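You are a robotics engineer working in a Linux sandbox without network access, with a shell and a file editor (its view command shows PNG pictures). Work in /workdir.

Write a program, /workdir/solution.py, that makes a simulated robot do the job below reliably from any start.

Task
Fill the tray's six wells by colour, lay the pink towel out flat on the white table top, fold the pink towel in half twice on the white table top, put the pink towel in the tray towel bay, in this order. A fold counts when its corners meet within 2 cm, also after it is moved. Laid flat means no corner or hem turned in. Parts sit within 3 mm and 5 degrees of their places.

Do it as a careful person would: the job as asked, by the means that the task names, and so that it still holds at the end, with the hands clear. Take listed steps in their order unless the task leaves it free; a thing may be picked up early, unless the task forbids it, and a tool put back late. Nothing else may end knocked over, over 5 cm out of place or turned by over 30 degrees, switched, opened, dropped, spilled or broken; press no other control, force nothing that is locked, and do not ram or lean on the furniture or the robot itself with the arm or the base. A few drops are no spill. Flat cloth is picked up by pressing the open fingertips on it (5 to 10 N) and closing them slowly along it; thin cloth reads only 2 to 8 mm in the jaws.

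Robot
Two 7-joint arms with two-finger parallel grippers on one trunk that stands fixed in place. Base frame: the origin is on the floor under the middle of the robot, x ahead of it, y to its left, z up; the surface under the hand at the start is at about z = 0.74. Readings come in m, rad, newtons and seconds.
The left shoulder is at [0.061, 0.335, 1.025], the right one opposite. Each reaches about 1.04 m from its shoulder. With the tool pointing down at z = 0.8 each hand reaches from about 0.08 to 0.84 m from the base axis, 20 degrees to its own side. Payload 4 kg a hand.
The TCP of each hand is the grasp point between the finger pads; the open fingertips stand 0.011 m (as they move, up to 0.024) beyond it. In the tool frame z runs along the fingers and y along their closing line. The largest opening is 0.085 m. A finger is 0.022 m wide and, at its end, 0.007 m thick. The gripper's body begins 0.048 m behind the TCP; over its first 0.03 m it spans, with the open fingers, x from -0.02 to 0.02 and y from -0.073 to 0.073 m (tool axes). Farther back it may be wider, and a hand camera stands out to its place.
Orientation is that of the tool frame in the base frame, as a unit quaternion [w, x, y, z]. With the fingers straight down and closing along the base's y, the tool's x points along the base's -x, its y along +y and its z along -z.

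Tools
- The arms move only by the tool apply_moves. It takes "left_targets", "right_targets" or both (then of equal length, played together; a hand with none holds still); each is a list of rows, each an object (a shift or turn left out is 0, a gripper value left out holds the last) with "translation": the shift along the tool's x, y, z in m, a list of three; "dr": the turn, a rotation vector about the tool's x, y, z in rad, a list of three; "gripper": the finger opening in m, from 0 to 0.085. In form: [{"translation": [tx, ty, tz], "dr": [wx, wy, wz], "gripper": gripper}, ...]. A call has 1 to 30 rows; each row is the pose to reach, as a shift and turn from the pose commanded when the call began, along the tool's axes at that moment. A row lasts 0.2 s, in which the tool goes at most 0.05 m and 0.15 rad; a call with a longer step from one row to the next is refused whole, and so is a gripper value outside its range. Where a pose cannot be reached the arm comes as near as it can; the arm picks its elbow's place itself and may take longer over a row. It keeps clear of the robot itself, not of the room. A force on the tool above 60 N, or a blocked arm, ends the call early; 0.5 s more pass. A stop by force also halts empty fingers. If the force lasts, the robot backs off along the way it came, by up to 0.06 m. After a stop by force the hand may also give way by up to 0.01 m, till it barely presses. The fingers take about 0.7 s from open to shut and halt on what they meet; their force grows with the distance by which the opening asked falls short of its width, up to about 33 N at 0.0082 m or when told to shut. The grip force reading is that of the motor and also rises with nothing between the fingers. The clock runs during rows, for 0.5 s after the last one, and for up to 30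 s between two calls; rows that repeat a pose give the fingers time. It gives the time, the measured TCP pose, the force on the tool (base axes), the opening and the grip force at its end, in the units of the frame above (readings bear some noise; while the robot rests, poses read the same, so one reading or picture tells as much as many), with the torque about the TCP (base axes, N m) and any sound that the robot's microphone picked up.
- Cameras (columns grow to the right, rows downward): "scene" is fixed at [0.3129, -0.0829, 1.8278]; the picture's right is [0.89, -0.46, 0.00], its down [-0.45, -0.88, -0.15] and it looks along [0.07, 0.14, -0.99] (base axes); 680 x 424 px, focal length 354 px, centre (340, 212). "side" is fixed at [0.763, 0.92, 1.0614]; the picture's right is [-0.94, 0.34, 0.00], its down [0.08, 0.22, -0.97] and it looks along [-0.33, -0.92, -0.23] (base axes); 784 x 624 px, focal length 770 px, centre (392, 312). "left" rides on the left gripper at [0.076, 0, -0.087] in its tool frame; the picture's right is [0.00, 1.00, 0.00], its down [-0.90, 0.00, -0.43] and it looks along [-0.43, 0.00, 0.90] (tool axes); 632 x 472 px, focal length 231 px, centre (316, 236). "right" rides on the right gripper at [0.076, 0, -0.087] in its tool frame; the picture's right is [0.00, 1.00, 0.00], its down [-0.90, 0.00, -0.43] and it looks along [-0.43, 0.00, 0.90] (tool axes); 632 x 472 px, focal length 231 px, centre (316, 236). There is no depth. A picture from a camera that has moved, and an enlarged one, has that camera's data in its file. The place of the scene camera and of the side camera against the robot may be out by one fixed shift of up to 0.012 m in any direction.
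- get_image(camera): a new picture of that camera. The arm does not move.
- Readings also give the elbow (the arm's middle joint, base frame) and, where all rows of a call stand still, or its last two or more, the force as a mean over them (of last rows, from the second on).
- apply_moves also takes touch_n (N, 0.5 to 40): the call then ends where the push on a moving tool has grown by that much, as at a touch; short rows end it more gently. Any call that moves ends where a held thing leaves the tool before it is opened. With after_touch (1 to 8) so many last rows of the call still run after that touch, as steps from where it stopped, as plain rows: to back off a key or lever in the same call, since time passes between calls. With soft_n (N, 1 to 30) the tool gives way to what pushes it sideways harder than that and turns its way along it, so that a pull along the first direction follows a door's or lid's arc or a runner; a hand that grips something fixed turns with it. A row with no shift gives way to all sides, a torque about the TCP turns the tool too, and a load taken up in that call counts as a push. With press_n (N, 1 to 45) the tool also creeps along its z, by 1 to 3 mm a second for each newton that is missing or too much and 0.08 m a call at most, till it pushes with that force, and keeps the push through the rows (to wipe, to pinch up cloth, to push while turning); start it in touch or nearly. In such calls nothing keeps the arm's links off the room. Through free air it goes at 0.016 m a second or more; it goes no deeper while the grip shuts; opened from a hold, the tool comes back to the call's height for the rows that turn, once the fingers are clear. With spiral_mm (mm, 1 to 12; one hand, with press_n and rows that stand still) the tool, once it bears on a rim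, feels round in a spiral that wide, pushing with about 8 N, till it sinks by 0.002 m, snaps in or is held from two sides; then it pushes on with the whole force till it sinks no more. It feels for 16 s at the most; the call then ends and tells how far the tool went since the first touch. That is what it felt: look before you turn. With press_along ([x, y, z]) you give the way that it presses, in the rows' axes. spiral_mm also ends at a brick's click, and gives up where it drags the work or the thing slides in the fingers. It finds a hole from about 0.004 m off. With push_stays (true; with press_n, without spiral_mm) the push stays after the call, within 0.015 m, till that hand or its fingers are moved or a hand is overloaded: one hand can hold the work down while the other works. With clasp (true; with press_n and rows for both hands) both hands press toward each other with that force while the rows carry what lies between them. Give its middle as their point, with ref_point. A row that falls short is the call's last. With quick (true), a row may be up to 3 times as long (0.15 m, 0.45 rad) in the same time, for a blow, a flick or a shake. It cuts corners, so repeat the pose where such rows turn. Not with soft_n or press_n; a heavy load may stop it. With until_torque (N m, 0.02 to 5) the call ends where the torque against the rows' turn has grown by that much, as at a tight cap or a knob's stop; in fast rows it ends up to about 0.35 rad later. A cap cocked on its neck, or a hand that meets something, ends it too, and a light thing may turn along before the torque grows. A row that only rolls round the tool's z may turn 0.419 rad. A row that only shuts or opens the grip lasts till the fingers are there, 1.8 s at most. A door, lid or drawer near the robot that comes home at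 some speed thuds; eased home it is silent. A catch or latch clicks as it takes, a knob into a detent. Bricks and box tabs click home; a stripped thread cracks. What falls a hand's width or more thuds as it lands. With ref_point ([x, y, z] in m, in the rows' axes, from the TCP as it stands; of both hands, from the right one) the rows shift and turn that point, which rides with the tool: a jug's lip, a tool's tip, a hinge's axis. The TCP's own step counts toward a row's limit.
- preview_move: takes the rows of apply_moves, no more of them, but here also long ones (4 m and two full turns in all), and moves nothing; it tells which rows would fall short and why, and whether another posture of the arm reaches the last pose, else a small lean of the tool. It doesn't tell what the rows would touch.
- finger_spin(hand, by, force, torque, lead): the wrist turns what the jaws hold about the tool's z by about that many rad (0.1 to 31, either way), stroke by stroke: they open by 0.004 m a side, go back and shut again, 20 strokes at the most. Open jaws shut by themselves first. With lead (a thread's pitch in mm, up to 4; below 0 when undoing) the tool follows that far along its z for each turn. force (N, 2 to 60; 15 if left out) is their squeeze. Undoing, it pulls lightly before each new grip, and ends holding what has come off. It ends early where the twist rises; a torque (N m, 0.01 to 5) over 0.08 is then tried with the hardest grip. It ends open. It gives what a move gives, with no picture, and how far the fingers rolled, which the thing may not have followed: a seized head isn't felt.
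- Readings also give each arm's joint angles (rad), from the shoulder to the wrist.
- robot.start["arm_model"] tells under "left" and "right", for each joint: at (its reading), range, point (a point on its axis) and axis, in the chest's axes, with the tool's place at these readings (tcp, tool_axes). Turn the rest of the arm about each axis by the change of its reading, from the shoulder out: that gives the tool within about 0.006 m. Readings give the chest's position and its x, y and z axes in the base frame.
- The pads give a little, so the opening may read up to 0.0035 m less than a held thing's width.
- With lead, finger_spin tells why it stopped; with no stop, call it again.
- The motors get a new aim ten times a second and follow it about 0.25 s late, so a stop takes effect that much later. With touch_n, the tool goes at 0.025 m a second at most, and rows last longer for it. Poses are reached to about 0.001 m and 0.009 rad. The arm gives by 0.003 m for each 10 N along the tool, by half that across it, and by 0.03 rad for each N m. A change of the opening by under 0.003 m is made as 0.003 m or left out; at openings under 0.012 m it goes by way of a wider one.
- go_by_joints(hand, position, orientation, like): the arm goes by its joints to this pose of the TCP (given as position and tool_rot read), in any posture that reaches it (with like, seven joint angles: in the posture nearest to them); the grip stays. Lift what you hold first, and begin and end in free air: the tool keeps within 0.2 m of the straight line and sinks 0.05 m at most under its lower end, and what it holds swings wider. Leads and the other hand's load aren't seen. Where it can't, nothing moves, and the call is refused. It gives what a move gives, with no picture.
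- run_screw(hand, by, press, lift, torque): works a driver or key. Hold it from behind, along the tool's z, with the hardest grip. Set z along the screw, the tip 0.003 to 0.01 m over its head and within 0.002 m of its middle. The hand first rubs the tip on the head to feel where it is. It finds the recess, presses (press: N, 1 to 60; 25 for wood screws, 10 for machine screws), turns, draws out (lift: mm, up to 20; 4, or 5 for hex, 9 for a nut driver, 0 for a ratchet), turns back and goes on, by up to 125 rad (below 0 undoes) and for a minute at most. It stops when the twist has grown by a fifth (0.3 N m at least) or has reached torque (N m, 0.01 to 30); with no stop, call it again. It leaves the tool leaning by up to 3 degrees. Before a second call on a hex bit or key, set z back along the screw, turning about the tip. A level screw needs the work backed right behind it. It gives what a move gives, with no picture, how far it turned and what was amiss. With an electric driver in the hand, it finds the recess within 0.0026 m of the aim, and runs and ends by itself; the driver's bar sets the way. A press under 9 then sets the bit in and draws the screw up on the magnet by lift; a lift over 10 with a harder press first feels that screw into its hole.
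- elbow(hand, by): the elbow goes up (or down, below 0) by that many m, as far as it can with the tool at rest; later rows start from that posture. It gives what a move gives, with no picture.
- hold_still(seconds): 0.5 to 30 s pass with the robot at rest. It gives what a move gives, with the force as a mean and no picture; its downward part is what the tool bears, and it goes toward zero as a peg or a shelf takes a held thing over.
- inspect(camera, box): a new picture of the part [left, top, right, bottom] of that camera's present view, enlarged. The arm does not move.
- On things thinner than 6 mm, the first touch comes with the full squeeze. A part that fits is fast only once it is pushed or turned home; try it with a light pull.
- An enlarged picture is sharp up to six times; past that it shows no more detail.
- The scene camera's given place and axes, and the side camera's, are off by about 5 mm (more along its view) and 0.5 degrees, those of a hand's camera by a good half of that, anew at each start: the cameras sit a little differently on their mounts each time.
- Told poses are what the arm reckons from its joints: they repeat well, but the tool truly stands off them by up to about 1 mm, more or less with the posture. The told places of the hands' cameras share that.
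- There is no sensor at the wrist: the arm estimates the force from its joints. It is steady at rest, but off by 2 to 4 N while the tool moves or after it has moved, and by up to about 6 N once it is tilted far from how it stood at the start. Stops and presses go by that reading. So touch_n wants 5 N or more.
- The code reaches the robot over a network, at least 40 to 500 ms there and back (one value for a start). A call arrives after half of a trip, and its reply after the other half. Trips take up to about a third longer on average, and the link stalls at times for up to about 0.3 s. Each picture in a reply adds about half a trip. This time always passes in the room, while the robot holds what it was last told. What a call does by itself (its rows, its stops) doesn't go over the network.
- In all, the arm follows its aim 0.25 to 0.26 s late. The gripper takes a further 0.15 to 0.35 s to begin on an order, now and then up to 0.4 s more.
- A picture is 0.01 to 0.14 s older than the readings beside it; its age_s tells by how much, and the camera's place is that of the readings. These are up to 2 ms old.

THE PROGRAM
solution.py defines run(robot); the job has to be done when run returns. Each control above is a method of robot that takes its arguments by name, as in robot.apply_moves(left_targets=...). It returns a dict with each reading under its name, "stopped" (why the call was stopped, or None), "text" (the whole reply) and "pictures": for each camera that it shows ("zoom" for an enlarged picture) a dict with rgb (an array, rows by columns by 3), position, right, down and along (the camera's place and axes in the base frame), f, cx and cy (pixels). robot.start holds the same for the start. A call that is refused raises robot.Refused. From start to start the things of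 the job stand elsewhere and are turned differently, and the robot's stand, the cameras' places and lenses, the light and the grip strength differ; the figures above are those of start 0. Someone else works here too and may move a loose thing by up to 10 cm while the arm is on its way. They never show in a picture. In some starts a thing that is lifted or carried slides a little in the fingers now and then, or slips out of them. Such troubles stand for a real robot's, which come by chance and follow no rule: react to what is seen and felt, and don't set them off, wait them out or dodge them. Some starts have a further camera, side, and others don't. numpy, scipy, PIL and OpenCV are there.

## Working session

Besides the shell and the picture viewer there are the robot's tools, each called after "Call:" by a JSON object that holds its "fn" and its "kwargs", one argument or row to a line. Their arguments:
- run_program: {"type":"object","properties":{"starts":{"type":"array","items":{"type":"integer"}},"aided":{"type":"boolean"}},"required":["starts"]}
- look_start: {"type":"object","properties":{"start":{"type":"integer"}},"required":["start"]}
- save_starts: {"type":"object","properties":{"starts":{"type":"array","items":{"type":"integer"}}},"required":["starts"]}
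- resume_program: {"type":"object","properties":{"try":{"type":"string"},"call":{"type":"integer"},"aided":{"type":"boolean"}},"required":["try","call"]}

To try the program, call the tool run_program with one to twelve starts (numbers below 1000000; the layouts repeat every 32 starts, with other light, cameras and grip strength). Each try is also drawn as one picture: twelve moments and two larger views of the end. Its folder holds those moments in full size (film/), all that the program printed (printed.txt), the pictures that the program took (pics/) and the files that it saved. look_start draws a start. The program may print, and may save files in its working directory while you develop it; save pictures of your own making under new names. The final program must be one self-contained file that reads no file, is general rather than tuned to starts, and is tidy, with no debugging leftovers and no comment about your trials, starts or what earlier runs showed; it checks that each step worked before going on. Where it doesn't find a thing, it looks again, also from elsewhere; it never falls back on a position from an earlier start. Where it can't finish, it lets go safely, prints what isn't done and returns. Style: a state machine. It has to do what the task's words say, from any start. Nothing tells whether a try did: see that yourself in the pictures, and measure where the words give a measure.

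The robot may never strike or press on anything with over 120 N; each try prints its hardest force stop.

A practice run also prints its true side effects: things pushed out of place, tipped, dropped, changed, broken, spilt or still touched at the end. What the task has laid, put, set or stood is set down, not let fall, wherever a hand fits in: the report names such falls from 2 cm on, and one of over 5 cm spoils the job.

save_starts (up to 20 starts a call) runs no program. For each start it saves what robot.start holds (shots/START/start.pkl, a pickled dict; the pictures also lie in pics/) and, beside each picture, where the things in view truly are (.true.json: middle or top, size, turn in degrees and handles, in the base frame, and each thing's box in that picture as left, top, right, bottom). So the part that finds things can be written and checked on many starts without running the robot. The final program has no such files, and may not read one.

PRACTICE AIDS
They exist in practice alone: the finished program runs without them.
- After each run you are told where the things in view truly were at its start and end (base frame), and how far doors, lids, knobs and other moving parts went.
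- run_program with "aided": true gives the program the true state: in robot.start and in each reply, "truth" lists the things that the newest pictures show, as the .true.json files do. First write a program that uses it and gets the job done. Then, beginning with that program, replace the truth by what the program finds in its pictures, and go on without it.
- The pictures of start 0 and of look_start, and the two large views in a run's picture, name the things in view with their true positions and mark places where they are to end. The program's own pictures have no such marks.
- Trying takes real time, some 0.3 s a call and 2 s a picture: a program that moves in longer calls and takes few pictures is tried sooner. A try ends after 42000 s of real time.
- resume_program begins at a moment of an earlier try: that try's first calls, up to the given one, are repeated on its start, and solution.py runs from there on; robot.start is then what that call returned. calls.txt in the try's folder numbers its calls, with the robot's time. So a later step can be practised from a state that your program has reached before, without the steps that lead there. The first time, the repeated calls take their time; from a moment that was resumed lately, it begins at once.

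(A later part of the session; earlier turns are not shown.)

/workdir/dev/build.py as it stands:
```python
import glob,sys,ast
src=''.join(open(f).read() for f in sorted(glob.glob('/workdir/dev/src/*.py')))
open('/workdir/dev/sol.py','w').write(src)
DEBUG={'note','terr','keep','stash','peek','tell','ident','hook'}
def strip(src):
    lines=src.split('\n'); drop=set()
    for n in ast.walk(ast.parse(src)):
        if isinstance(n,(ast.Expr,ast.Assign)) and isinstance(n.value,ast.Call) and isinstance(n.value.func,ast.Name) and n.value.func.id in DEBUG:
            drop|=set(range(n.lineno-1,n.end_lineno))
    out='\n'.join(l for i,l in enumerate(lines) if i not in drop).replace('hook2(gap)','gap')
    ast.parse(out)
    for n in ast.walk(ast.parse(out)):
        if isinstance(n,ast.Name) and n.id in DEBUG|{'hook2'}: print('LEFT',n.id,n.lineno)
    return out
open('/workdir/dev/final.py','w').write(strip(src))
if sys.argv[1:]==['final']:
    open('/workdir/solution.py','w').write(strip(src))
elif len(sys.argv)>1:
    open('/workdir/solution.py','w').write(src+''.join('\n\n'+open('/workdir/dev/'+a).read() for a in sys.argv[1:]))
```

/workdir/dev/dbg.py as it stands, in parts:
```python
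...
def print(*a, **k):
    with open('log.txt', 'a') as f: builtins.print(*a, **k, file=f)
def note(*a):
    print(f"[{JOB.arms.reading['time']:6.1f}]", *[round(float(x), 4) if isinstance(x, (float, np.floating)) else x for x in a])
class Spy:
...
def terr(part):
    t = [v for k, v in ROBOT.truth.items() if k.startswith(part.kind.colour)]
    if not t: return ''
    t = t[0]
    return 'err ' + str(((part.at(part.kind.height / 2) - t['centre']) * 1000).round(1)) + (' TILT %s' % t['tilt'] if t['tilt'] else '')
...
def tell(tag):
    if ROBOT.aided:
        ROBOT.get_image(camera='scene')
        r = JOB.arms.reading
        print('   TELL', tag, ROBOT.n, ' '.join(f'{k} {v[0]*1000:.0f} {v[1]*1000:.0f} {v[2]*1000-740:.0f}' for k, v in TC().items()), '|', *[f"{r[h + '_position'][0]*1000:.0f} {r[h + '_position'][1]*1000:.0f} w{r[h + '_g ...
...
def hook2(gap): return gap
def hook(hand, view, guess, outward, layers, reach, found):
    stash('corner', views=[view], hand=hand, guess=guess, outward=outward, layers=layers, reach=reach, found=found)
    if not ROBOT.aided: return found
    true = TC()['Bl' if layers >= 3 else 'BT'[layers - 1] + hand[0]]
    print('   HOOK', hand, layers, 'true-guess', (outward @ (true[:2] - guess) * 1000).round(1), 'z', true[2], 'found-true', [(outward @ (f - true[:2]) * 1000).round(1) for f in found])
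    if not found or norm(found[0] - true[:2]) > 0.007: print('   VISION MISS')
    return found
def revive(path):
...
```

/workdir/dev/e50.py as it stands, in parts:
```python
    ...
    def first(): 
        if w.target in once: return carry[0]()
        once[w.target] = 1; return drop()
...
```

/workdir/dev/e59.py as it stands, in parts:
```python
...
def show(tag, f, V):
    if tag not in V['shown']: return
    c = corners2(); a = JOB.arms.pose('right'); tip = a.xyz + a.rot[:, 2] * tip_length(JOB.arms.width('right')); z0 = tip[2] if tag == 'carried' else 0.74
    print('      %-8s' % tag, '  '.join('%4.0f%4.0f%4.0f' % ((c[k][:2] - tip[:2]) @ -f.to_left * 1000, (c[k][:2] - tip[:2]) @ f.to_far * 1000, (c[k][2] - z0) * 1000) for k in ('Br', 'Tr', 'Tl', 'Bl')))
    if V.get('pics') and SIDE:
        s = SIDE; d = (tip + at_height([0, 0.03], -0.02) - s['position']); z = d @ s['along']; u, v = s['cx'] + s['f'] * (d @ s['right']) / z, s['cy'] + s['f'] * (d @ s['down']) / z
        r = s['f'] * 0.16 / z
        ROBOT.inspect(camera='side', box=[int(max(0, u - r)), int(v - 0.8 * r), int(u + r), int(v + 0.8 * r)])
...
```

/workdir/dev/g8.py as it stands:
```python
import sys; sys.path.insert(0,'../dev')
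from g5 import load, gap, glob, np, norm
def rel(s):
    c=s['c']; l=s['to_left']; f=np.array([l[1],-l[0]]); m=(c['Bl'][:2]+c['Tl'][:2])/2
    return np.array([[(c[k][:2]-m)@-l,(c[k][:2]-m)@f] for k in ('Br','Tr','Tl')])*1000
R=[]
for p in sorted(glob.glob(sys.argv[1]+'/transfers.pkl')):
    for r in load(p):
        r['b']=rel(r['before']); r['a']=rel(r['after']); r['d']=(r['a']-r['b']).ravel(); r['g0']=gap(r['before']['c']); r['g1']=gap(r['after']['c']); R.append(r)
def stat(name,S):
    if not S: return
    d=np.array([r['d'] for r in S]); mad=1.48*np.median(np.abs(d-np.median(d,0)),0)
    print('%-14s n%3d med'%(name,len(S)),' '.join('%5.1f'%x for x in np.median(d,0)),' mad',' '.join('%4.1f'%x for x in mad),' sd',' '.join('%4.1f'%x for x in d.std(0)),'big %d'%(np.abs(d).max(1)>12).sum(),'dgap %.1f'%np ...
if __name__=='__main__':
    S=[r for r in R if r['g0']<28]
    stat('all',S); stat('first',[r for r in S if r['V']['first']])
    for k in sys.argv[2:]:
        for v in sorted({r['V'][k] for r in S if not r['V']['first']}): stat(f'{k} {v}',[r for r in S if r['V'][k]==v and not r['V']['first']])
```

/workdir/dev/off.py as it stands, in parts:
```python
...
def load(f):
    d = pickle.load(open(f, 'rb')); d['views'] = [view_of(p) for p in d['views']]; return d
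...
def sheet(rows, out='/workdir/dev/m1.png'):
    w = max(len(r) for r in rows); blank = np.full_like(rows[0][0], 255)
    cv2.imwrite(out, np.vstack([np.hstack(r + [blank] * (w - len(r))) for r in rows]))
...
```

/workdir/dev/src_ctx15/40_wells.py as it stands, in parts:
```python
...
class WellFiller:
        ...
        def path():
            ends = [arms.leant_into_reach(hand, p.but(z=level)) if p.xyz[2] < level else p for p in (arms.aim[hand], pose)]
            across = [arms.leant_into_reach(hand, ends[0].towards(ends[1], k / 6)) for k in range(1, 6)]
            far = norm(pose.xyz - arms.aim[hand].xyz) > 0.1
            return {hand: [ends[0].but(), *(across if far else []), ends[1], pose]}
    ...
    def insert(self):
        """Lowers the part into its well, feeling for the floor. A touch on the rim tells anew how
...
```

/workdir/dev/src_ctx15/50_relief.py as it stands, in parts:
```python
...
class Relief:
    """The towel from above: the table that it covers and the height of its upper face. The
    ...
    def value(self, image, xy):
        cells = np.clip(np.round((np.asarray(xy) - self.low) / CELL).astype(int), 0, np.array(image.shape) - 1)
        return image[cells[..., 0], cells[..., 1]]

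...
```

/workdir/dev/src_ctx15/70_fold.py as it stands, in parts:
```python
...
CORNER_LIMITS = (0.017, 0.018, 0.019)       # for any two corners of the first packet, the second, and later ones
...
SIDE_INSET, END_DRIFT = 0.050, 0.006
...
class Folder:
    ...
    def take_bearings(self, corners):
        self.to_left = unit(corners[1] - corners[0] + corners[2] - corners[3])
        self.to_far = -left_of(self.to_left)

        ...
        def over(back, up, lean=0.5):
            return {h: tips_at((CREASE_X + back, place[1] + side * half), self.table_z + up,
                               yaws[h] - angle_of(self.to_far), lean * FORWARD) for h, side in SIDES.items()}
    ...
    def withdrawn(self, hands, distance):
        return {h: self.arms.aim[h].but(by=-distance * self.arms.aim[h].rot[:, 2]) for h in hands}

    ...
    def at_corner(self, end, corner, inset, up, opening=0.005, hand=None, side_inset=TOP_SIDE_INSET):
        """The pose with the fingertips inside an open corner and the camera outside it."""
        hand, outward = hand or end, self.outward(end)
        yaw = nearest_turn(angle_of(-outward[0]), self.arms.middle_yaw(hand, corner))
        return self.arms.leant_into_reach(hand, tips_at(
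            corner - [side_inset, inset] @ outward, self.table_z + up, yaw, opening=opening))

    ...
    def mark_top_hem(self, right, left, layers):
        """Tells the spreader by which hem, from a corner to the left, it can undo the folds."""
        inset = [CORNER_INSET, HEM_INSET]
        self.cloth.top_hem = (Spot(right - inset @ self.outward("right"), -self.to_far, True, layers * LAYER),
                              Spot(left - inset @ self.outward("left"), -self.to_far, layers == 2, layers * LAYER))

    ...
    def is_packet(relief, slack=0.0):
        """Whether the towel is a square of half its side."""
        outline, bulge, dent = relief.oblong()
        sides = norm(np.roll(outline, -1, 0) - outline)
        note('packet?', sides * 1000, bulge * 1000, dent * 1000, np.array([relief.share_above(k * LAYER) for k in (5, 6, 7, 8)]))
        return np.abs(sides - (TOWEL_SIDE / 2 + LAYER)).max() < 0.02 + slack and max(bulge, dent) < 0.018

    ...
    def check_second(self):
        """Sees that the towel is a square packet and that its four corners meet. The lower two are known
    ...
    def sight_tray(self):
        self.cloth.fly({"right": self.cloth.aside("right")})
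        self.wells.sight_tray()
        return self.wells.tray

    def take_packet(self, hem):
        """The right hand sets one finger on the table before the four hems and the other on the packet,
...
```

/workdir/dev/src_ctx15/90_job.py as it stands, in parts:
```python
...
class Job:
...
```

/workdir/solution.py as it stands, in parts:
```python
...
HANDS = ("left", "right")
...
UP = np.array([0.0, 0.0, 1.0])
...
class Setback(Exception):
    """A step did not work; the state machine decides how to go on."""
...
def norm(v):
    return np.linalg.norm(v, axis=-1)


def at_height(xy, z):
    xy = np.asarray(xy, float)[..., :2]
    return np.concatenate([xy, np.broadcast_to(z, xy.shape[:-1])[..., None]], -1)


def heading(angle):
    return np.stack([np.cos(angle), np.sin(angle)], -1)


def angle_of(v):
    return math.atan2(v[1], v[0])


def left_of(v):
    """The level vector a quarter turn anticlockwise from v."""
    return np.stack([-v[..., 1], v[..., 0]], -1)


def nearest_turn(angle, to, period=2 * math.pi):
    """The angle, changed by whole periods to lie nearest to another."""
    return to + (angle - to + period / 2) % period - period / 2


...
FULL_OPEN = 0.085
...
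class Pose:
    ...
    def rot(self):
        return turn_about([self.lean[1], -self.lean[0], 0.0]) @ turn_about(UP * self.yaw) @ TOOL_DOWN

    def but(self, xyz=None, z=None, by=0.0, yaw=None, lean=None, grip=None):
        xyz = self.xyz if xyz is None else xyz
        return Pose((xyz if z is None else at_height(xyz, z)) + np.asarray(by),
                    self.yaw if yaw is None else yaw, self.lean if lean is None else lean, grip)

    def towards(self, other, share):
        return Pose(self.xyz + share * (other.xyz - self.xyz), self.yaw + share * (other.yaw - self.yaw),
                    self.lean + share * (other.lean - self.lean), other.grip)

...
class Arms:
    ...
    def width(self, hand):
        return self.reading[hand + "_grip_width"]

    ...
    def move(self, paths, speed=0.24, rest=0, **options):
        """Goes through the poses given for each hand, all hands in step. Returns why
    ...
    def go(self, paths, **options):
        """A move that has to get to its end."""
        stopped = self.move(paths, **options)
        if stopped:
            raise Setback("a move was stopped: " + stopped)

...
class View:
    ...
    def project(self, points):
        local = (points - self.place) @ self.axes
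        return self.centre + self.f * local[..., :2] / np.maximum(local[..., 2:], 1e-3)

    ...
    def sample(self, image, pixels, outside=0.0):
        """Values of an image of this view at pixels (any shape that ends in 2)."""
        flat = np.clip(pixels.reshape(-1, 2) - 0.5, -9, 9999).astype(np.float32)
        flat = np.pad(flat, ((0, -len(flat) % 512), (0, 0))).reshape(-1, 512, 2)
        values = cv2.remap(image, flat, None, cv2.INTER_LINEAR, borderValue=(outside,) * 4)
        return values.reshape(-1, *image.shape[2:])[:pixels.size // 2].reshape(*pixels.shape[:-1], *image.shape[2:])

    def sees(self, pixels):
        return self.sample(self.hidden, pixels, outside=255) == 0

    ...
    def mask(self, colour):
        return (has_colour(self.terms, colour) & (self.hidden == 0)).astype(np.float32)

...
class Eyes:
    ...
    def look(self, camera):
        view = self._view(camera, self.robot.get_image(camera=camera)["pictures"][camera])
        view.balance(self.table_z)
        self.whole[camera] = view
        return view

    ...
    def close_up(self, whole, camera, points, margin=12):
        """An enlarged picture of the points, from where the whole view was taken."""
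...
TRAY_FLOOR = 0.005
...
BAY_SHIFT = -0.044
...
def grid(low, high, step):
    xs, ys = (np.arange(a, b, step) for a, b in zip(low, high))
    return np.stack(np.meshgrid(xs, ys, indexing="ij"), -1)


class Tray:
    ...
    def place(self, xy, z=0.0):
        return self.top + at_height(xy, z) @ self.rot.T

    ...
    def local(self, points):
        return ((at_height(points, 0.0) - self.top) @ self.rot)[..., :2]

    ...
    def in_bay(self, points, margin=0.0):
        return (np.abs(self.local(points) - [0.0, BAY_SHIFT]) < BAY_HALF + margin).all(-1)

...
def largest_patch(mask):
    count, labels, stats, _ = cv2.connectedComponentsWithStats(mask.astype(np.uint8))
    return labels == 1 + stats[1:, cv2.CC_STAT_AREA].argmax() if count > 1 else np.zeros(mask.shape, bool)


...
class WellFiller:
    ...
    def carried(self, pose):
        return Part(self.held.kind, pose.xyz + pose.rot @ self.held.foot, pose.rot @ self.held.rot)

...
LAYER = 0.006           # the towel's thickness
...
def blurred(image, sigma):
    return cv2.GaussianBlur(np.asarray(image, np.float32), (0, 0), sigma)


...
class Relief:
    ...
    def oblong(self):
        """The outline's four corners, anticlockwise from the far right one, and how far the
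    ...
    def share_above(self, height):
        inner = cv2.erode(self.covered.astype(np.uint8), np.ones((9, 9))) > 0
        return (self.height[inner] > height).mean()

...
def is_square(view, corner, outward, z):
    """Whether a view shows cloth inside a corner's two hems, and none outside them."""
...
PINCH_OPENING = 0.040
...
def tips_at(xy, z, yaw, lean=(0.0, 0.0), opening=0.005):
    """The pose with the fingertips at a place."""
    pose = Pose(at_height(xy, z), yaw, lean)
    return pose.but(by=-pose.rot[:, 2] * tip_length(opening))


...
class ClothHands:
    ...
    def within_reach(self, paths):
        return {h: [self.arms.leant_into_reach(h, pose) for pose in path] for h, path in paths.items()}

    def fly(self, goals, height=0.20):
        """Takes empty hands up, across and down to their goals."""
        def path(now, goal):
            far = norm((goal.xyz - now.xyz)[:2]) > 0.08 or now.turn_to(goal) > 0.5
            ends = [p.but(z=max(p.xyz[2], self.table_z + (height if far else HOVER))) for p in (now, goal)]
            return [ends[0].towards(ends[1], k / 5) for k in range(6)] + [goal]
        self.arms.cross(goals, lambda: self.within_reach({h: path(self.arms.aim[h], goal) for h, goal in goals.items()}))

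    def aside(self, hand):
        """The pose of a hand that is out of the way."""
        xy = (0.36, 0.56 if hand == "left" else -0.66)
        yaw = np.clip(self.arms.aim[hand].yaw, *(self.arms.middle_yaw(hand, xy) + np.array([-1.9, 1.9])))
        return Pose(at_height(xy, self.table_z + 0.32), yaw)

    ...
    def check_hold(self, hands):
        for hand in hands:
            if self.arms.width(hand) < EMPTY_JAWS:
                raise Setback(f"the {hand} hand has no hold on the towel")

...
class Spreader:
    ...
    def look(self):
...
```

```bash
cd /workdir/dev; python3 ed.py <<'EOF'
@@ 70
CREASE_X = 0.45         # where the first fold's crease is set down
...
ONE_LAYER, TWO_LAYERS, FOUR_LAYERS = 0.0049, 0.0075, 0.0080         # bounds of the jaws' readings
==>
CREASE_X = 0.45         # where the first fold's crease is set down
# In the second fold the inner layer goes round a smaller bend than the outer one and ends up
# further out. The first fold is laid askew, so that each end of the towel takes half of that.
FAN = 0.017
SKEW = 0.0085
PAIR_LIMIT = 0.0145     # for the two corners of an end, as they will lie after the second fold
CORNER_LIMIT = 0.018    # for any two corners that are to meet
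LAYINGS = 6             # of the upper layer, in one first fold
# The jaws' readings: the most for one layer, the least for two, and the least for four that hang from them.
ONE_LAYER, TWO_LAYERS, FOUR_LAYERS = 0.0049, 0.0075, 0.0103

# The upper layer is pinched inside its long hem and its short one. It is peeled back and laid down
# again along ways that are given as: inside the long hem, and above the table.
TOP_INSET, TOP_SIDE_INSET = 0.004, 0.016
PEEL = ((0.10, 0.115), (0.15, 0.12), (0.18, 0.10))
LAY = ((0.15, 0.122), (0.11, 0.118), (0.075, 0.098), (0.047, 0.064), (0.031, 0.024))

# The strip's end is pinched inside its short hems and its long ones, and set down inside the other end's.
END_INSET, END_SIDE_INSET, END_OPENING, END_FORCE = 0.039, 0.050, 0.046, 7.5
END_LANDING, END_SIDE_LANDING = 0.069, 0.054
END_APEX = (0.100, 0.098)                       # along the strip, and above the table; so is the stroke
STROKE = ((0.13, 0.10), (0.13, 0.034), (0.10, 0.028), (0.053, 0.027), (0.028, 0.030), (0.012, 0.09))
STROKE_LANES = ((0.038, 0.11), (0.13, 0.075, 0.02))     # inside the long hems: a first round and a second

# The packet is taken near its open corner, with the outer finger a gap outside the hems.
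STACK_GAP, STACK_SIDE_INSET, STACK_OPENING, STACK_LEAN, STACK_FORCE = 0.009, 0.035, 0.073, 0.24, 16.0
# Its ways up and down are given as: along the packet, above the floor, and the hand's lean.
LIFT = ((0.035, 0.05, 0.25), (0.08, 0.11, 0.25), (0.13, 0.19, 0.25), (0.13, 0.225, 0.25))
STOW = ((0.105, 0.22, 0.9), (0.105, 0.19, 0.9), (0.110, 0.135, 0.9), (0.122, 0.108, 0.9), (0.100, 0.078, 0.9),
        (0.076, 0.052, 0.9), (0.060, 0.032, 0.7), (0.050, 0.022, 0.3))
# It hangs askew from that hold, and so it lands turned clockwise, with its middle along and beside the way.
STOW_SWING = 0.21
STOW_MIDDLE = (0.079, 0.031)
@@ 70
        self.layings = self.end_pinches = self.packets = 0
==>
        self.layings = self.end_pinches = self.thin_holds = 0
@@ 70
    def corners_near(self, end, guess, layers, reach=0.03, hand=None):
...
        return found
==>
    def corner_view(self, hand, guess, z):
        span = np.outer([-CORNER_REACH - 0.02, CORNER_REACH], [1, 1])
        return self.eyes.close_up(self.eyes.look(hand), hand, at_height(guess + span, z))

    def corners_near(self, end, guess, layers, hand=None):
        """The corners that show near a place, that of the uppermost layer first. A lone one must not be tucked in."""
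        hand, outward, z = hand or end, self.outward(end), self.table_z + layers * LAYER
        view = self.corner_view(hand, guess, z)
        found = layer_corners(view, guess, outward, z, CORNER_REACH)
        found = [xy for xy in found if layers > 1 or is_square(view, xy, outward, z)]
        found = hook(end, view, guess, outward, layers, CORNER_REACH, found)
        return found
@@ 70
norm(self.over["left"] - self.under["left"]) < CORNER_LIMITS[0]:
==>
norm(self.over["left"] - self.under["left"]) < FAN:
@@ 70
        low = at_height(left - END_INSET * to_left - SIDE_INSET * to_far, self.table_z + 2 * LAYER)
==>
        low = at_height(left - END_INSET * to_left - END_SIDE_INSET * to_far, self.table_z + 2 * LAYER)
@@ 70
        end = at_height(right + moved - (SIDE_INSET + END_DRIFT) * to_far + END_LANDING * to_left, self.table_z + 0.035)
==>
        end = at_height(right + moved + END_LANDING * to_left - END_SIDE_LANDING * to_far, self.table_z + 0.035)
@@ 70
        self.packets += 1
        return "stroke"
==>
        return "stroke"
@@ 70
    def packet_corners(self, hand, guess, floor=0.0):
...
        return hook2(gap) < min(CORNER_LIMITS[:self.packets][-1] + slack, CORNER_LIMITS[-1])
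==>
    def packet_corners(self, hand, guess, floor=0.0):
        """The corners that show at the packet's open end: the top layer's, and those that stand out under it.
        The next layer's always does; where it doesn't, one of the two is turned back, and there are none."""
        other, outward, z = HANDS[hand == "left"], self.outward("right"), self.table_z + floor + 3 * LAYER
        self.cloth.fly({other: self.cloth.aside(other)})
        pose = self.at_corner("right", guess, 0.0, 0.082 + floor, hand=hand, side_inset=0.070)
        self.cloth.fly({hand: pose.but(grip=PINCH_OPENING)})
        view = self.corner_view(hand, guess, z, PACKET_REACH)
        found = layer_corners(view, guess, outward, z, PACKET_REACH)
        found = hook("right", view, guess, outward, 3 + floor / LAYER, PACKET_REACH, found)
        return found + outline_corners(view, guess, outward, z, PACKET_REACH + 0.005) if len(found) > 1 else []

    def corners_meet(self, corners, slack=0.0):
        gap = norm(np.array(corners)[:, None] - corners).max()
        note('packet corners', ((np.array(corners) - corners[0]) @ self.outward("right").T * 1000).round().tolist(), 'EST', gap * 1000)
        return hook2(gap) < CORNER_LIMIT + slack
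@@ 70
        """Sees that the towel is a square packet and that its four corners meet. The lower two are known
...
        return "stow"
==>
        """Sees that the towel is a square packet and that its four corners meet. The lower two are known
        from before they were covered."""
        relief = self.cloth.relief()
        neat = self.is_packet(relief) and relief.share_above(7 * LAYER) < 0.025
        seen = self.packet_corners("right", self.stack[:2].mean(0)) if neat else []
        if not seen:
            if self.strokes:
                return "stroke"
            raise Setback("the second fold has gone wrong")
        self.stack = np.vstack([self.stack[:2], seen])
        if not self.corners_meet(self.stack):
            self.mark_top_hem(self.stack[2], self.stack[2] + 0.14 * self.to_left, 4)
            raise Setback("the second fold's corners do not meet")
        return "stow"
@@ 70
        """The right hand sets one finger on the table before the four hems and the other on the packet,
        and closes. Returns its yaw, or None if it has let go again because the hold is poor."""
==>
        """The right hand sets one finger on the table before the four hems and the other on the packet,
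        and closes. Returns its yaw."""
@@ 70
        if arms.width("right") > FOUR_LAYERS:
...
        self.stowed = True
==>
        cloth.check_hold(["right"])
        return yaw

    def stow(self):
        """Lifts the packet by its hems and draws it down into the bay, rolled end first."""
        cloth, arms, tray = self.cloth, self.arms, self.sight_tray()
        turn = nearest_turn(angle_of(tray.rot[:2, 1]) - angle_of(self.to_left), 0) + STOW_SWING
        along, middle = heading(angle_of(self.to_left) + turn), tray.place([0.0, BAY_SHIFT])[:2]
        end = middle - STOW_MIDDLE @ np.array([along, left_of(along)])
        hem = self.stack[:4].mean(0) - STACK_SIDE_INSET * self.to_far
        yaw = self.take_packet(hem)
        lift = [tips_at(hem + on * self.to_left, self.table_z + up, yaw, lean * self.to_left) for on, up, lean in LIFT]
        lay = [tips_at(end + on * along, self.table_z + TRAY_FLOOR + up, yaw + turn, lean * along) for on, up, lean in STOW]
        arms.go(cloth.within_reach({"right": lift + [lift[-1].towards(lay[0], k / 4) for k in range(1, 5)]}), speed=0.18, rest=2)
        tell('carried')
        note('carried', arms.width("right"))
        if arms.width("right") < FOUR_LAYERS - 0.0005 * self.thin_holds:
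            self.thin_holds += 1
            raise Setback("the jaws do not hold all four layers")
        arms.go(cloth.within_reach({"right": lay[1:]}), speed=0.1)
        tell('held3')
        arms.go({"right": arms.aim["right"].but(by=at_height(-0.010 * along, 0.006), grip=FULL_OPEN)})
        arms.go(cloth.within_reach({"right": [self.withdrawn(["right"], 0.04)["right"], arms.aim["right"].but(by=UP * 0.10)]}))
        tell('stowed')
        cloth.towel_at = middle
        return "check bay"

    def check_bay(self):
        """Sees that the packet lies inside the bay, and that its corners still meet."""
        self.stowed = False
        tray = self.sight_tray()
        relief = self.cloth.relief()
        note('in bay', (np.abs(tray.local(relief.outline) - [0.0, BAY_SHIFT]).max(0)) * 1000, (tray.local(relief.middle) - [0.0, BAY_SHIFT]) * 1000)
        if not self.is_packet(relief, 0.005) or not tray.in_bay(relief.outline, 0.006).all():
            raise Setback("the towel does not lie neatly in the bay")
        outline = relief.oblong()[0]
        self.take_bearings(outline)
        seen = self.packet_corners("left", outline[0] - 0.005 * (self.to_far - self.to_left), TRAY_FLOOR)
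        if not seen:
            raise Setback("a corner of the towel is turned back")
        if not self.corners_meet(seen, slack=0.0005):
            raise Setback("the towel's corners no longer meet")
        self.stowed = True
@@ 50
def layer_corners(view, guess, outward, z, reach):
==>
def outline_corners(view, guess, outward, z, reach):
    """The places near another at which the cloth's outline has a corner, however short its hems show."""
    offsets = grid((-reach,) * 2, (reach,) * 2, 0.0004)
    pixels = view.project(at_height(guess + offsets @ outward, z))
    cloth = (view.sample(view.mask("pink"), pixels) > 0.5).astype(np.uint8)
    cloth = largest_patch(cv2.morphologyEx(cloth, cv2.MORPH_OPEN, np.ones((3, 3))))
    seen = cv2.erode(view.sees(pixels).astype(np.uint8), np.ones((25, 25)), borderValue=0) > 0
    share = np.where(cloth & seen, blurred(cloth, 3.5), 1.0)
    return list(guess + offsets[(share == cv2.erode(share, np.ones((15, 15)))) & (share < 0.42)] @ outward)


def layer_corners(view, guess, outward, z, reach):
@@ 70
    def corner_view(self, hand, guess, z):
        span = np.outer([-CORNER_REACH - 0.02, CORNER_REACH], [1, 1])
==>
    def corner_view(self, hand, guess, z, reach):
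        span = np.outer([-reach - 0.02, reach], [1, 1])
@@ 70
        view = self.corner_view(hand, guess, z)
==>
        view = self.corner_view(hand, guess, z, CORNER_REACH)
@@ 70
LAYINGS = 6             # of the upper layer, in one first fold
==>
LAYINGS = 6             # of the upper layer, in one first fold
CORNER_REACH, PACKET_REACH = 0.03, 0.035        # how far from its place a corner of the strip, or of the packet, is sought
@@ 40
        in_well = share > 0.3 and
==>
        in_well = share > LEAST_FIT.get(colour, 0.3) and
@@ 40
UPRIGHT = 0.06          # the largest tilt of a seated part
==>
LEAST_FIT = {"green": 0.36, "blue": 0.27}       # of a seated part's outline; a well's own ring fits some of it
UPRIGHT = 0.06          # the largest tilt of a seated part
@@ 40
        touched = arms.move(
==>
        arms.move(
@@ 40
        note('rise', rise * 1000, touched and touched[:60], terr(self.carried(pose)))
==>
        note('rise', rise * 1000, terr(self.carried(pose)))
EOF
python3 build.py dbg.py r1.py; python3 undef.py ../solution.py; cd ..; python3 -c "import solution"; sed -n '/def take_packet/,/def stow/p' dev/src/70_fold.py; grep -n "self.folder\|\.packets" dev/src/*
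```

```text
edited 3
unused local chest __init__
unused local goal _tracks
unused local outward facing
unused local yaw facing
unused local extra facing
unused local radius cap
unused local around ring
unused local middle __init__
unused local first __init__
unused local feet survey
unused local table_z map_clutter
unused local way headroom
unused local spins sits
unused local points _heights
unused local middle turning
unused local half turning
unused local far path
unused local ends path
unused local z by_one
unused local start by_one
unused local away take_out
unused local shift put_down
unused local span match_corners
unused local middle match_corners
unused local along match_corners
unused local up genexpr
unused local lane stroke
unused local end stow
unused local yaw stow
unused local r tell
unused globals ['USE_TRUTH', 'revive', 'run', 'time', 'under_look']
unused methods []
unread attrs set()
    def take_packet(self, hem):
        """The right hand sets one finger on the table before the four hems and the other on the packet,
        and closes. Returns its yaw."""
        cloth, arms = self.cloth, self.arms
        outline = cloth.latest.outline - hem
        lane = outline[np.abs(outline @ self.to_far) < 0.015]
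        outermost = (np.vstack([self.stack - hem, lane]) @ self.to_left).min()
        note('outermost', (lane @ self.to_left).min() * 1000, ((self.stack - hem) @ self.to_left).min() * 1000)
        middle = hem + (outermost - STACK_GAP + STACK_OPENING / 2) * self.to_left
        yaw = nearest_turn(closing_yaw(self.to_left), arms.middle_yaw("right", (hem + self.wells.tray.top[:2]) / 2), math.pi)
        pose = tips_at(middle, self.table_z + 2 * LAYER, yaw, STACK_LEAN * self.to_left, STACK_OPENING)
        cloth.fly({"left": cloth.aside("left")})
        cloth.nip({"right": arms.leant_into_reach("right", pose)}, STACK_OPENING, STACK_FORCE)
        tell('pinched3')
        cloth.check_hold(["right"])
        return yaw

    def stow(self):
dev/src/90_job.py:18:        self.folder = folder = Folder(self.cloth, wells)
dev/src/90_job.py:64:        return "check bay" if self.folder.stowed else "find room"
```

```bash
cd /workdir/dev; cat e59.py | tail -30; cat e57.py; grep -n "KEEP\|== stow" ../runs/097_start85/log.txt | sed -n 1,200p | grep -B3 -A1 "== stow" | head -20;  grep -n "KEEP\|== stow" ../runs/097_start83/log.txt | grep -B3 -A1 "== stow" | head
```

```text
    outermost = ((cs - corner) @ u).min()
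    middle = hem + (outermost - V['gap'] + W / 2) * u
    yaw = nearest_turn(closing_yaw(u), arms.middle_yaw(hand, hem), math.pi)
    cloth.nip({hand: arms.leant_into_reach(hand, tips_at(middle, f.table_z + 2 * LAYER, yaw, V['lean'] * u, W))}, W, V['F'])
    ws = [arms.width(hand)]; show('pinched', f, V)
    end = home[0] - V['side'] * f.to_far; turn = nearest_turn(home[1] - a0, 0); u2 = turn_about(UP * turn)[:2, :2] @ u
    lift = [tips_at(hem + d * u, f.table_z + z, yaw, ln * u) for d, z, ln in V['lift']]
    lay = [tips_at(end + a * u2, f.table_z + z, yaw + turn, lean * u2) for a, z, lean in V['path']]
    arms.go(cloth.within_reach({hand: lift + [lift[-1].towards(lay[0], k / 4) for k in range(1, 5)]}), speed=0.18, rest=2)
    ws.append(arms.width(hand)); show('carried', f, V)
    arms.go(cloth.within_reach({hand: lay[1:]}), speed=0.1); ws.append(arms.width(hand)); show('held', f, V)
    arms.go({hand: arms.aim[hand].but(grip=V['opening'], by=at_height(V['shift'][0] * u2, V['shift'][1]))})
    arms.go(cloth.within_reach({hand: [arms.aim[hand].but(by=-0.04 * arms.aim[hand].rot[:, 2]), arms.aim[hand].but(by=UP * 0.10)]}))
    c = corners2(); box2 = frame(f); t = ROBOT.truth['pink towel']; cs = np.array(list(c.values()))[:, :2]
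    print('T', before, ' => ', offsets(c, f), ' w', *['%.1f' % (w * 1000) for w in ws], 'turn %.0f' % math.degrees(nearest_turn(angle_of(f.to_left) - home[1], 0)),
          'moved %.0f,%.0f' % ((cs.mean(0) - home[0]) @ f.to_left * 1000, (cs.mean(0) - home[0]) @ f.to_far * 1000), 'box %.0f,%.0f' % (np.ptp(box2 @ f.to_left) * 1000, np.ptp(box2 @ f.to_far) * 1000), 'top %.0f' % (t['top_z'] * 1000 - 740), t['lies_open'])
    return norm(cs[:, None] - cs).max()
def run(robot):
    global JOB, ROBOT, SIDE
    key = min(J['starts'], key=lambda s: abs(J['starts'][s]['time'] - robot.start['time'])); S = J['starts'][key]
    n = len(_g.glob('/workdir/runs/[0-9]*_start' + key)) - S['first']; q = S['queue'][min(max(n, 0), len(S['queue']) - 1)]
    print('VARIANT', key, n, q, time.time())
    ROBOT = Spy(robot); JOB = Job(ROBOT); revive(S['revive']); f = JOB.folder
    try: SIDE = {k: np.array(v) for k, v in ROBOT.get_image(camera='side')['pictures']['side'].items()}
    except Exception: SIDE = None
    c = corners2(); frame(f); home = np.array(list(c.values()))[:, :2].mean(0), angle_of(f.to_left)
    JOB.cloth.fly({'left': JOB.cloth.aside('left')})
    for k in range(q.get('n', 3)):
        if transfer(f, dict(J['base'], **q), home) > 0.036: break
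    print('END', time.time())
def run(robot):
    global JOB, ROBOT
    ROBOT = Spy(robot); JOB = Job(ROBOT); revive('/workdir/runs/078_start70/k16_corner.pkl')
    JOB.folder.stack = JOB.folder.stack[:2]
    JOB.cloth.towel_at = JOB.folder.stack.mean(0) + [-0.075, 0.075]
    JOB.run("check second fold")
    arms, wells = JOB.arms, JOB.wells
    for d in ([0.0, 1.0], [-0.9, -0.4]):
        d = np.array(d); seat = wells.tray.seat('purple'); reach = 0.009 if abs(d[1]) > 0.9 else 0.012
        p = lambda s: tips_at(seat[:2] + s * d, seat[2] + 0.098, nearest_turn(closing_yaw(d), arms.middle_yaw('left', seat), math.pi))
        wells.travel(p(-0.045).but(by=UP * 0.04, grip=0.0)); arms.go({'left': [p(-0.045), p(-0.003 - 0.004 * (reach > 0.01))]}, speed=0.05); arms.go({'left': [p(-0.03), p(-0.03).but(by=UP * 0.06)]})
        ROBOT.get_image(camera='scene'); print('PUSHED', ROBOT.truth['purple face roller']['tilt'])
        JOB.run("check all"); ROBOT.get_image(camera='scene'); print('AFTER', ROBOT.truth['purple face roller']['tilt'])
192:   KEEP 22 corner call 388 0.51
207:   KEEP 23 relief call 424 0.28
209:   KEEP 24 corner call 429 0.28
212:[ 649.9] == stow purple
251:   KEEP 25 relief call 512 0.27
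--
550:   KEEP 88 corner call 1258 0.51
565:   KEEP 89 relief call 1294 0.27
567:   KEEP 90 corner call 1299 0.27
570:[1971.6] == stow purple
581:   KEEP 91 relief call 1326 0.27
178:   KEEP 21 corner call 353 0.51
193:   KEEP 22 relief call 390 0.27
195:   KEEP 23 corner call 395 0.27
198:[ 602.8] == stow purple
223:   KEEP 24 relief call 450 0.25
--
330:   KEEP 45 corner call 721 0.52
345:   KEEP 46 relief call 758 0.27
347:   KEEP 47 corner call 763 0.27
350:[1191.0] == stow purple
```

```bash
cd /workdir/dev; cat > e61.py <<'EOF'
def hook2(gap): return 0.0 if not JOB.folder.stowed and not STOWS else gap
STOWS = []
def run(robot):
    global JOB, ROBOT
    ROBOT = Spy(robot); JOB = Job(ROBOT)
    revive('/workdir/runs/097_start83/k22_relief.pkl' if robot.start['time'] < 630 else '/workdir/runs/097_start85/k23_relief.pkl')
    f = JOB.folder; f.thin_holds = 0; f.stack = f.stack[:2]
    JOB.wells.check = lambda: None
    state = f.check_second(); print(state)
    try:
        state = f.stow(); STOWS.append(1); print(state)
        state = f.check_bay(); print(state)
    except Setback as s: print('SETBACK', s)
    print(ROBOT.truth['pink towel'])
EOF
python3 build.py dbg.py e61.py; cd ..; python3 -c "import solution"
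```

```text
(no output)
```

Call:
{"fn": "resume_program", "kwargs": {
  "try": "097_start83",
  "call": 397,
  "aided": true
}}

```text
start 83: the program ran to its end; ended at 689 s after 53 calls; force stops 0; side effects: none; picture: runs/102_start83/film.png
truly, at the start (base frame, m): green mask cup middle [0.569, 0.403, 0.763], turned -114.0 degrees; orange scrub pot middle [0.61, 0.303, 0.765], turned -62.0 degrees; blue toner flask middle [0.549, 0.084, 0.783], turned 95.0 degrees; black charcoal tub middle [0.522, 0.014, 0.766], turned 124.0 degrees; red balm stick middle [0.462, 0.086, 0.771], turned 179.0 degrees; purple face roller middle [0.769, 0.411, 0.796], turned 156.0 degrees; pink towel middle [0.76, 0.219, 0.759], its own corners [[0.77, 0.226, 0.743], [0.873, 0.188, 0.748], [0.656, 0.117, 0.743], [0.722, 0.35, 0.743]], 37% lying open; white table top top [0.608, -0.256, 0.74], turned 90.0 degrees; tray towel bay top [0.39, 0.225, 0.745], turned 90.0 degrees; facial tray middle [0.39, 0.269, 0.752], turned -90.0 degrees; roller holder middle [0.648, 0.393, 0.753], turned -90.0 degrees
truly, at the end (base frame, m): green mask cup middle [0.464, 0.374, 0.768], turned -128.0 degrees; orange scrub pot middle [0.402, 0.393, 0.77], turned -45.0 degrees; blue toner flask middle [0.36, 0.351, 0.788], turned 95.0 degrees; black charcoal tub middle [0.304, 0.366, 0.771], turned -174.0 degrees; red balm stick middle [0.342, 0.399, 0.776], turned -76.0 degrees; purple face roller middle [0.412, 0.345, 0.801], turned 180.0 degrees; pink towel middle [0.397, 0.221, 0.762], its own corners [[0.467, 0.155, 0.766], [0.47, 0.157, 0.748], [0.469, 0.151, 0.752], [0.465, 0.145, 0.754]], 23% lying open; white table top top [0.608, -0.256, 0.74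], turned 90.0 degrees; tray towel bay top [0.39, 0.224, 0.745], turned 90.0 degrees; facial tray middle [0.39, 0.268, 0.752], turned -90.0 degrees; roller holder middle [0.648, 0.393, 0.753], turned -90.0 degrees; folded grey t-shirt middle [0.462, -0.79, 0.769], turned -89.0 degrees; folded grey t-shirt middle [0.479, -0.785, 0.749], turned -91.0 degrees
```

```bash
cd /workdir; cat runs/102_start83/log.txt | cut -c1-260
```

```text
   KEEP 1 relief call 12 0.27
[ 617.5] packet? [169.9531 156.8256 155.0755 158.8314] 3.9922 0.7587 [0.0205 0.     0.     0.    ]
   KEEP 2 corner call 17 0.27
   HOOK right 3.0 true-guess [-3.8  0.4] z 0.761 found-true [array([-0. ,  0.2]), array([15.2, -1. ])]
[ 627.2] packet corners [[0.0, 0.0], [10.0, -4.0], [1.0, -2.0], [17.0, -3.0], [5.0, -2.0], [16.0, -3.0]] EST 16.7629
stow
[ 636.3] outermost -12.582 -9.5
[ 649.6] pinched {'right': 0.0166} {'right': np.float64(1.1)}
   TELL pinched3 26 Tr 617 -205 17 Tl 615 -209 25 Bl 617 -190 49 Br 614 -208 4 | 360 560 w40.3 585 -195 w16.6
   TELL carried 28 Tr 454 247 207 Tl 456 239 211 Bl 457 237 239 Br 452 250 194 | 360 560 w40.3 425 237 w12.2
[ 655.3] carried 0.0122
   TELL held3 30 Tr 464 198 35 Tl 465 193 45 Bl 463 207 70 Br 466 192 25 | 360 560 w40.3 433 197 w11.5
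   TELL stowed 33 Tr 469 151 12 Tl 465 145 14 Bl 467 155 26 Br 470 157 8 | 361 560 w40.3 435 186 w85.1
check bay
   KEEP 3 relief call 48 0.23
[ 679.8] in bay [82.2057 87.4622] [-0.1865 -2.1762]
[ 679.8] packet? [150.1547 160.33   143.3569 147.189 ] 14.0937 0.431 [0.9908 0.5773 0.0841 0.01  ]
   KEEP 4 corner call 53 0.23
   HOOK right 3.8333333333333335 true-guess [-7.6  5.8] z 0.766 found-true [array([0.6, 2.8]), array([12.2, -0.8])]
[ 687.6] packet corners [[0.0, 0.0], [12.0, -4.0], [5.0, -1.0], [11.0, -4.0]] EST 12.1458
check all
{'name': 'pink towel', 'centre': [0.397, 0.221, 0.762], 'corners': [[0.315, 0.292, 0.752], [0.323, 0.158, 0.756], [0.465, 0.145, 0.754], [0.472, 0.288, 0.766]], 'top_z': 0.787, 'own_corners': [[0.467, 0.155, 0.766], [0.47, 0.157, 0.748], [0.469, 0.151, 0.752],
```

View /workdir/runs/102_start83/film.png

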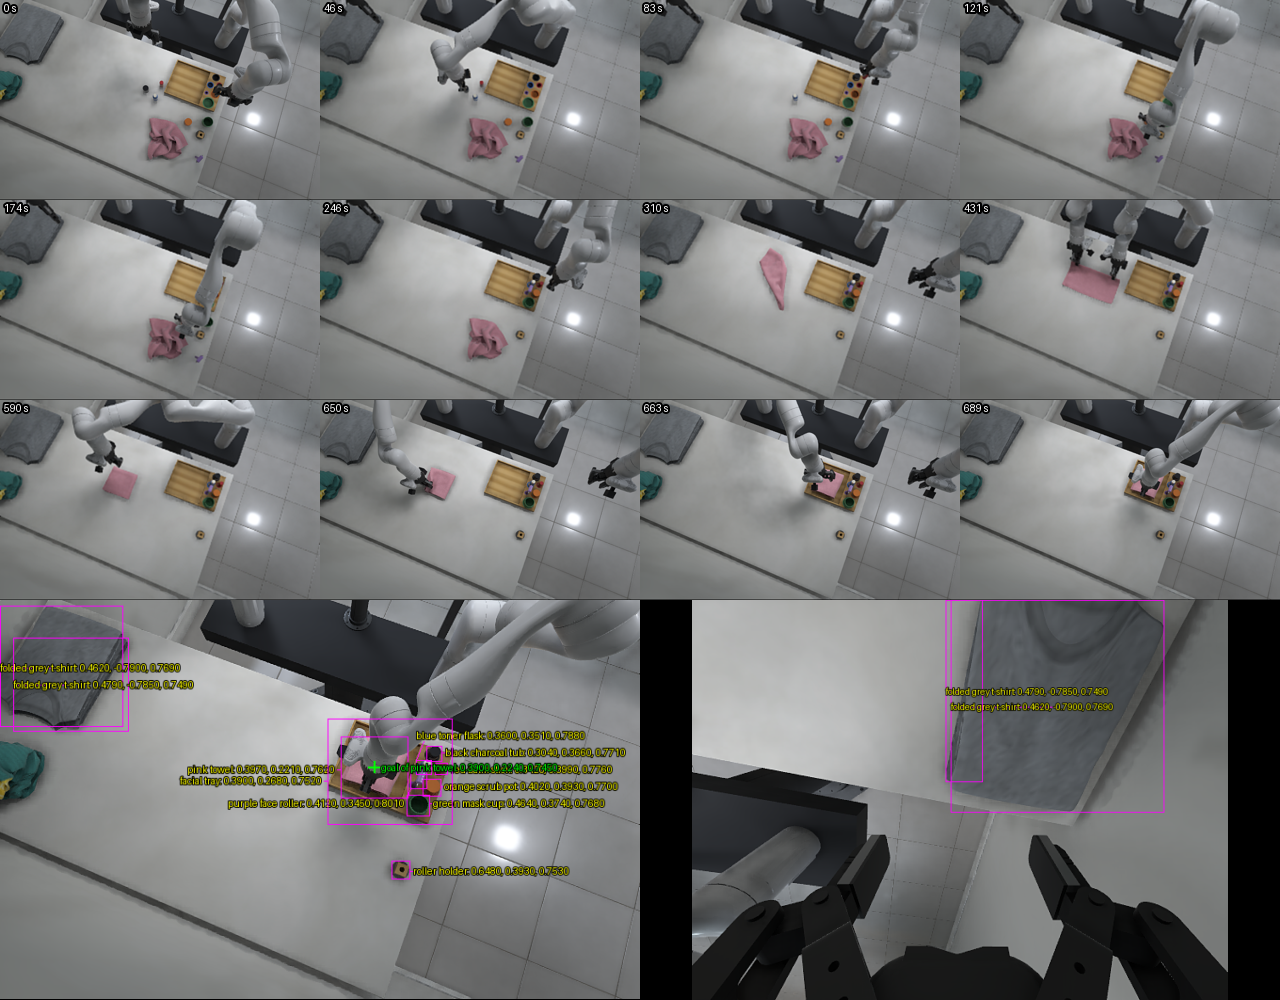

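```bash
cd /workdir/dev; cat > t36.py <<'EOF'
from off import *
rows=[]
ims=[]
for f in sys.argv[2:]:
    d=load(f); r=Relief(d['views'],d['low'],d['high'],0.74); S=int(sys.argv[1]); v=d['views'][0]
    places=grid(r.middle-0.13,r.middle+0.13,0.26/S)[:S,:S]
    rgb=v.sample(v.raw.astype(np.float32),v.project(at_height(places,0.765)))[...,::-1]
    rgb=np.clip(rgb*190/v.white[::-1],0,255).astype(np.uint8)
    col=cv2.applyColorMap(np.clip(r.value(r.height,places)/0.05*255,0,255).astype(np.uint8),cv2.COLORMAP_TURBO); col[~r.value(r.covered,places)]=255
    rgb,col=(np.ascontiguousarray(x[::-1,::-1]) for x in (rgb,col))
    def px(xy): q=(r.middle+0.13-np.asarray(xy)[:2])*S/0.26; return int(q[1]),int(q[0])
    cv2.polylines(col,[np.array([px(c) for c in r.oblong()[0]])],True,(0,0,0),1)
    t=d['truth'].get('pink towel')
    if t:
        for c in t['own_corners']: cv2.circle(rgb,px(c),2,(0,160,0),-1)
    cv2.putText(rgb,f.split('start')[1][:8],(3,12),0,.45,(0,0,0),1)
    ims+=[rgb,col]
n=max(2,1500//S//2*2); sheet([ims[i:i+n] for i in range(0,len(ims),n)])
EOF
python3 t36.py 360 ../runs/102_start83/k01_relief.pkl ../runs/102_start83/k03_relief.pkl
```

```text
(no output)
```

View /workdir/dev/m1.png

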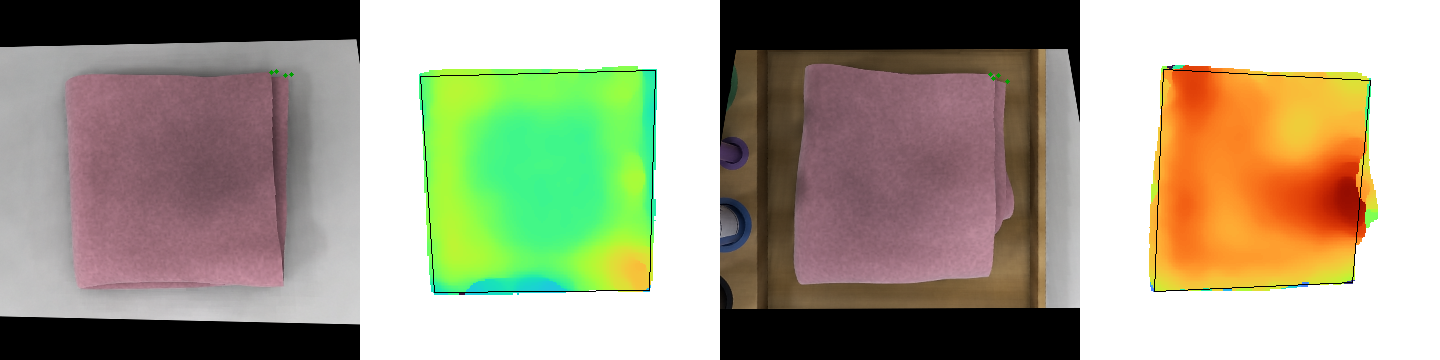

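```bash
cd /workdir/runs; cat > ../dev/g12.py <<'EOF'
import sys; sys.argv=['','101_*']; sys.path.insert(0,'../dev')
from g8 import *
def show(name,S):
    if S: print(name,len(S),'open',[ (int(r['before']['open']*100),int(r['after']['open']*100)) for r in S][:30],'\n   top',[(int(r['before']['top']*1000-740),int(r['after']['top']*1000-740)) for r in S][:30])
show('101 first',[r for r in R if r['V']['first']])
for k in (0.022,0.035,0.048):
    S=[r for r in R if r['V']['side']==k and not r['V']['first'] and r['g0']<28]
    print(k,len(S),np.mean([r['after']['open'] for r in S]),np.mean([r['after']['top'] for r in S]))
S=[]
for p in glob.glob('097_*/transfers.pkl'):
    for r in load(p):
        if r['variant']['first']: S.append(r)
print(S[0].keys(), S[0]['after'].keys())
show('097 first',S)
EOF
python3 ../dev/g12.py; ls 102_start83 102_start83/film 102_start83/pics | head -60
```

```text
101 first 19 open [(27, 26), (26, 25), (27, 24), (27, 24), (27, 24), (28, 24), (27, 24), (27, 24), (27, 25), (26, 25), (27, 25), (28, 25), (27, 25), (27, 24), (27, 25), (27, 24), (27, 26), (27, 24), (26, 24)] 
   top [(43, 38), (45, 35), (33, 41), (34, 42), (38, 39), (33, 43), (40, 36), (43, 42), (28, 42), (36, 40), (43, 39), (30, 40), (42, 44), (42, 37), (36, 41), (42, 41), (40, 41), (32, 47), (31, 43)]
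0.022 32 0.241875 0.78353125
0.035 20 0.244 0.7815500000000001
0.048 39 0.2482051282051282 0.7795128205128206
102_start83:
calls.txt
film
film.png
k01_relief.pkl
k02_corner.pkl
k03_relief.pkl
k04_corner.pkl
log.txt
pics
printed.txt
solution.py

102_start83/film:
00_0s.png
01_46s.png
02_83s.png
03_121s.png
04_174s.png
05_246s.png
06_310s.png
07_431s.png
08_590s.png
09_650s.png
10_663s.png
11_689s.png

102_start83/pics:
444_scene.json
444_scene.png
446_left.json
446_left.png
448_left.json
448_left.png
449_zoom.json
449_zoom.png
451_left.json
451_left.png
452_zoom.json
452_zoom.png
454_left.json
454_left.png
455_zoom.json
455_zoom.png
456_scene.json
456_scene.png
459_right.json
459_right.png
460_zoom.json
460_zoom.png
461_scene.json
461_scene.png
464_left.json
464_left.png
470_scene.json
470_scene.png
472_scene.json
472_scene.png
474_scene.json
474_scene.pngTraceback (most recent call last):
  File "/workdir/runs/../dev/g12.py", line 13, in <module>
    print(S[0].keys(), S[0]['after'].keys())
                       ~~~~^^^^^^^^^
KeyError: 'after'
```

```bash
cd /workdir/runs; cat > ../dev/g12.py <<'EOF'
import sys; sys.argv=['','101_*']; sys.path.insert(0,'../dev')
from g8 import *
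S=[]
for p in glob.glob('097_*/transfers.pkl'):
    for r in load(p):
        if r['variant']['first']: S.append(r)
print({k:(list(v) if isinstance(v,dict) else type(v)) for k,v in S[0].items()})
k=[k for k in S[0] if isinstance(S[0][k],dict) and 'c' in S[0][k]]; print(k)
for key in ('open','top'): print([(r[k[0]].get(key),r[k[-1]].get(key)) for r in S])
EOF
python3 ../dev/g12.py; for r in 097_start80 097_start83 097_start84 097_start86 097_start87 097_start90; do grep -B2 "in bay" $r/log.txt | grep KEEP | sed "s/^/$r/"; done;  grep -B2 "in bay" 095_start70/log.txt | grep KEEP; ls 102_start83/pics | tail -22
```

```text
{'before': ['c', 'tip', 'w', 'box', 'top', 'open', 'gf'], 'to_left': <class 'numpy.ndarray'>, 'pinched3': ['c', 'tip', 'w', 'box', 'top', 'open', 'gf'], 'carried': ['c', 'tip', 'w', 'box', 'top', 'open', 'gf'], 'held3': ['c', 'tip', 'w', 'box', 'top', 'open', 'gf'], 'stowed': ['c', 'tip', 'w', 'box', 'top', 'open', 'gf'], 'along': <class 'numpy.ndarray'>, 'variant': ['STACK_GAP', 'STACK_OPENING', 'STACK_LEAN', 'STACK_FORCE', 'STOW', 'first', 'bay']}
['before', 'pinched3', 'carried', 'held3', 'stowed']
[(0.27, 0.27), (0.26, 0.26), (0.28, 0.25), (0.28, 0.27), (0.26, 0.27), (0.27, 0.26), (0.27, 0.26), (0.28, 0.27), (0.27, 0.25), (0.28, 0.27), (0.27, 0.27), (0.28, 0.26), (0.28, 0.27), (0.27, 0.25), (0.26, 0.28), (0.27, 0.27), (0.28, 0.27), (0.27, 0.25), (0.27, 0.27), (0.27, 0.26), (0.27, 0.27), (0.27, 0.27), (0.27, 0.26)]
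[(0.779, 0.771), (0.77, 0.77), (0.781, 0.778), (0.776, 0.776), (0.774, 0.769), (0.78, 0.775), (0.766, 0.775), (0.773, 0.773), (0.783, 0.78), (0.773, 0.774), (0.781, 0.775), (0.784, 0.781), (0.781, 0.777), (0.772, 0.782), (0.78, 0.78), (0.779, 0.772), (0.774, 0.774), (0.772, 0.777), (0.776, 0.771), (0.776, 0.777), (0.772, 0.772), (0.772, 0.772), (0.784, 0.782)]
097_start80   KEEP 52 relief call 972 0.27
097_start83   KEEP 69 relief call 1221 0.27
097_start84   KEEP 60 relief call 1086 0.26
097_start86   KEEP 63 relief call 1174 0.26
097_start87   KEEP 44 relief call 868 0.25
097_start90   KEEP 109 relief call 1421 0.25
   KEEP 3 relief call 54 0.27
   KEEP 26 relief call 351 0.27
   KEEP 31 relief call 461 0.27
   KEEP 36 relief call 576 0.26
   KEEP 40 relief call 652 0.26
482_left.json
482_left.png
484_left.json
484_left.png
485_zoom.json
485_zoom.png
487_left.json
487_left.png
488_zoom.json
488_zoom.png
490_left.json
490_left.png
491_zoom.json
491_zoom.png
492_scene.json
492_scene.png
495_left.json
495_left.png
496_zoom.json
496_zoom.png
497_scene.json
497_scene.png
```

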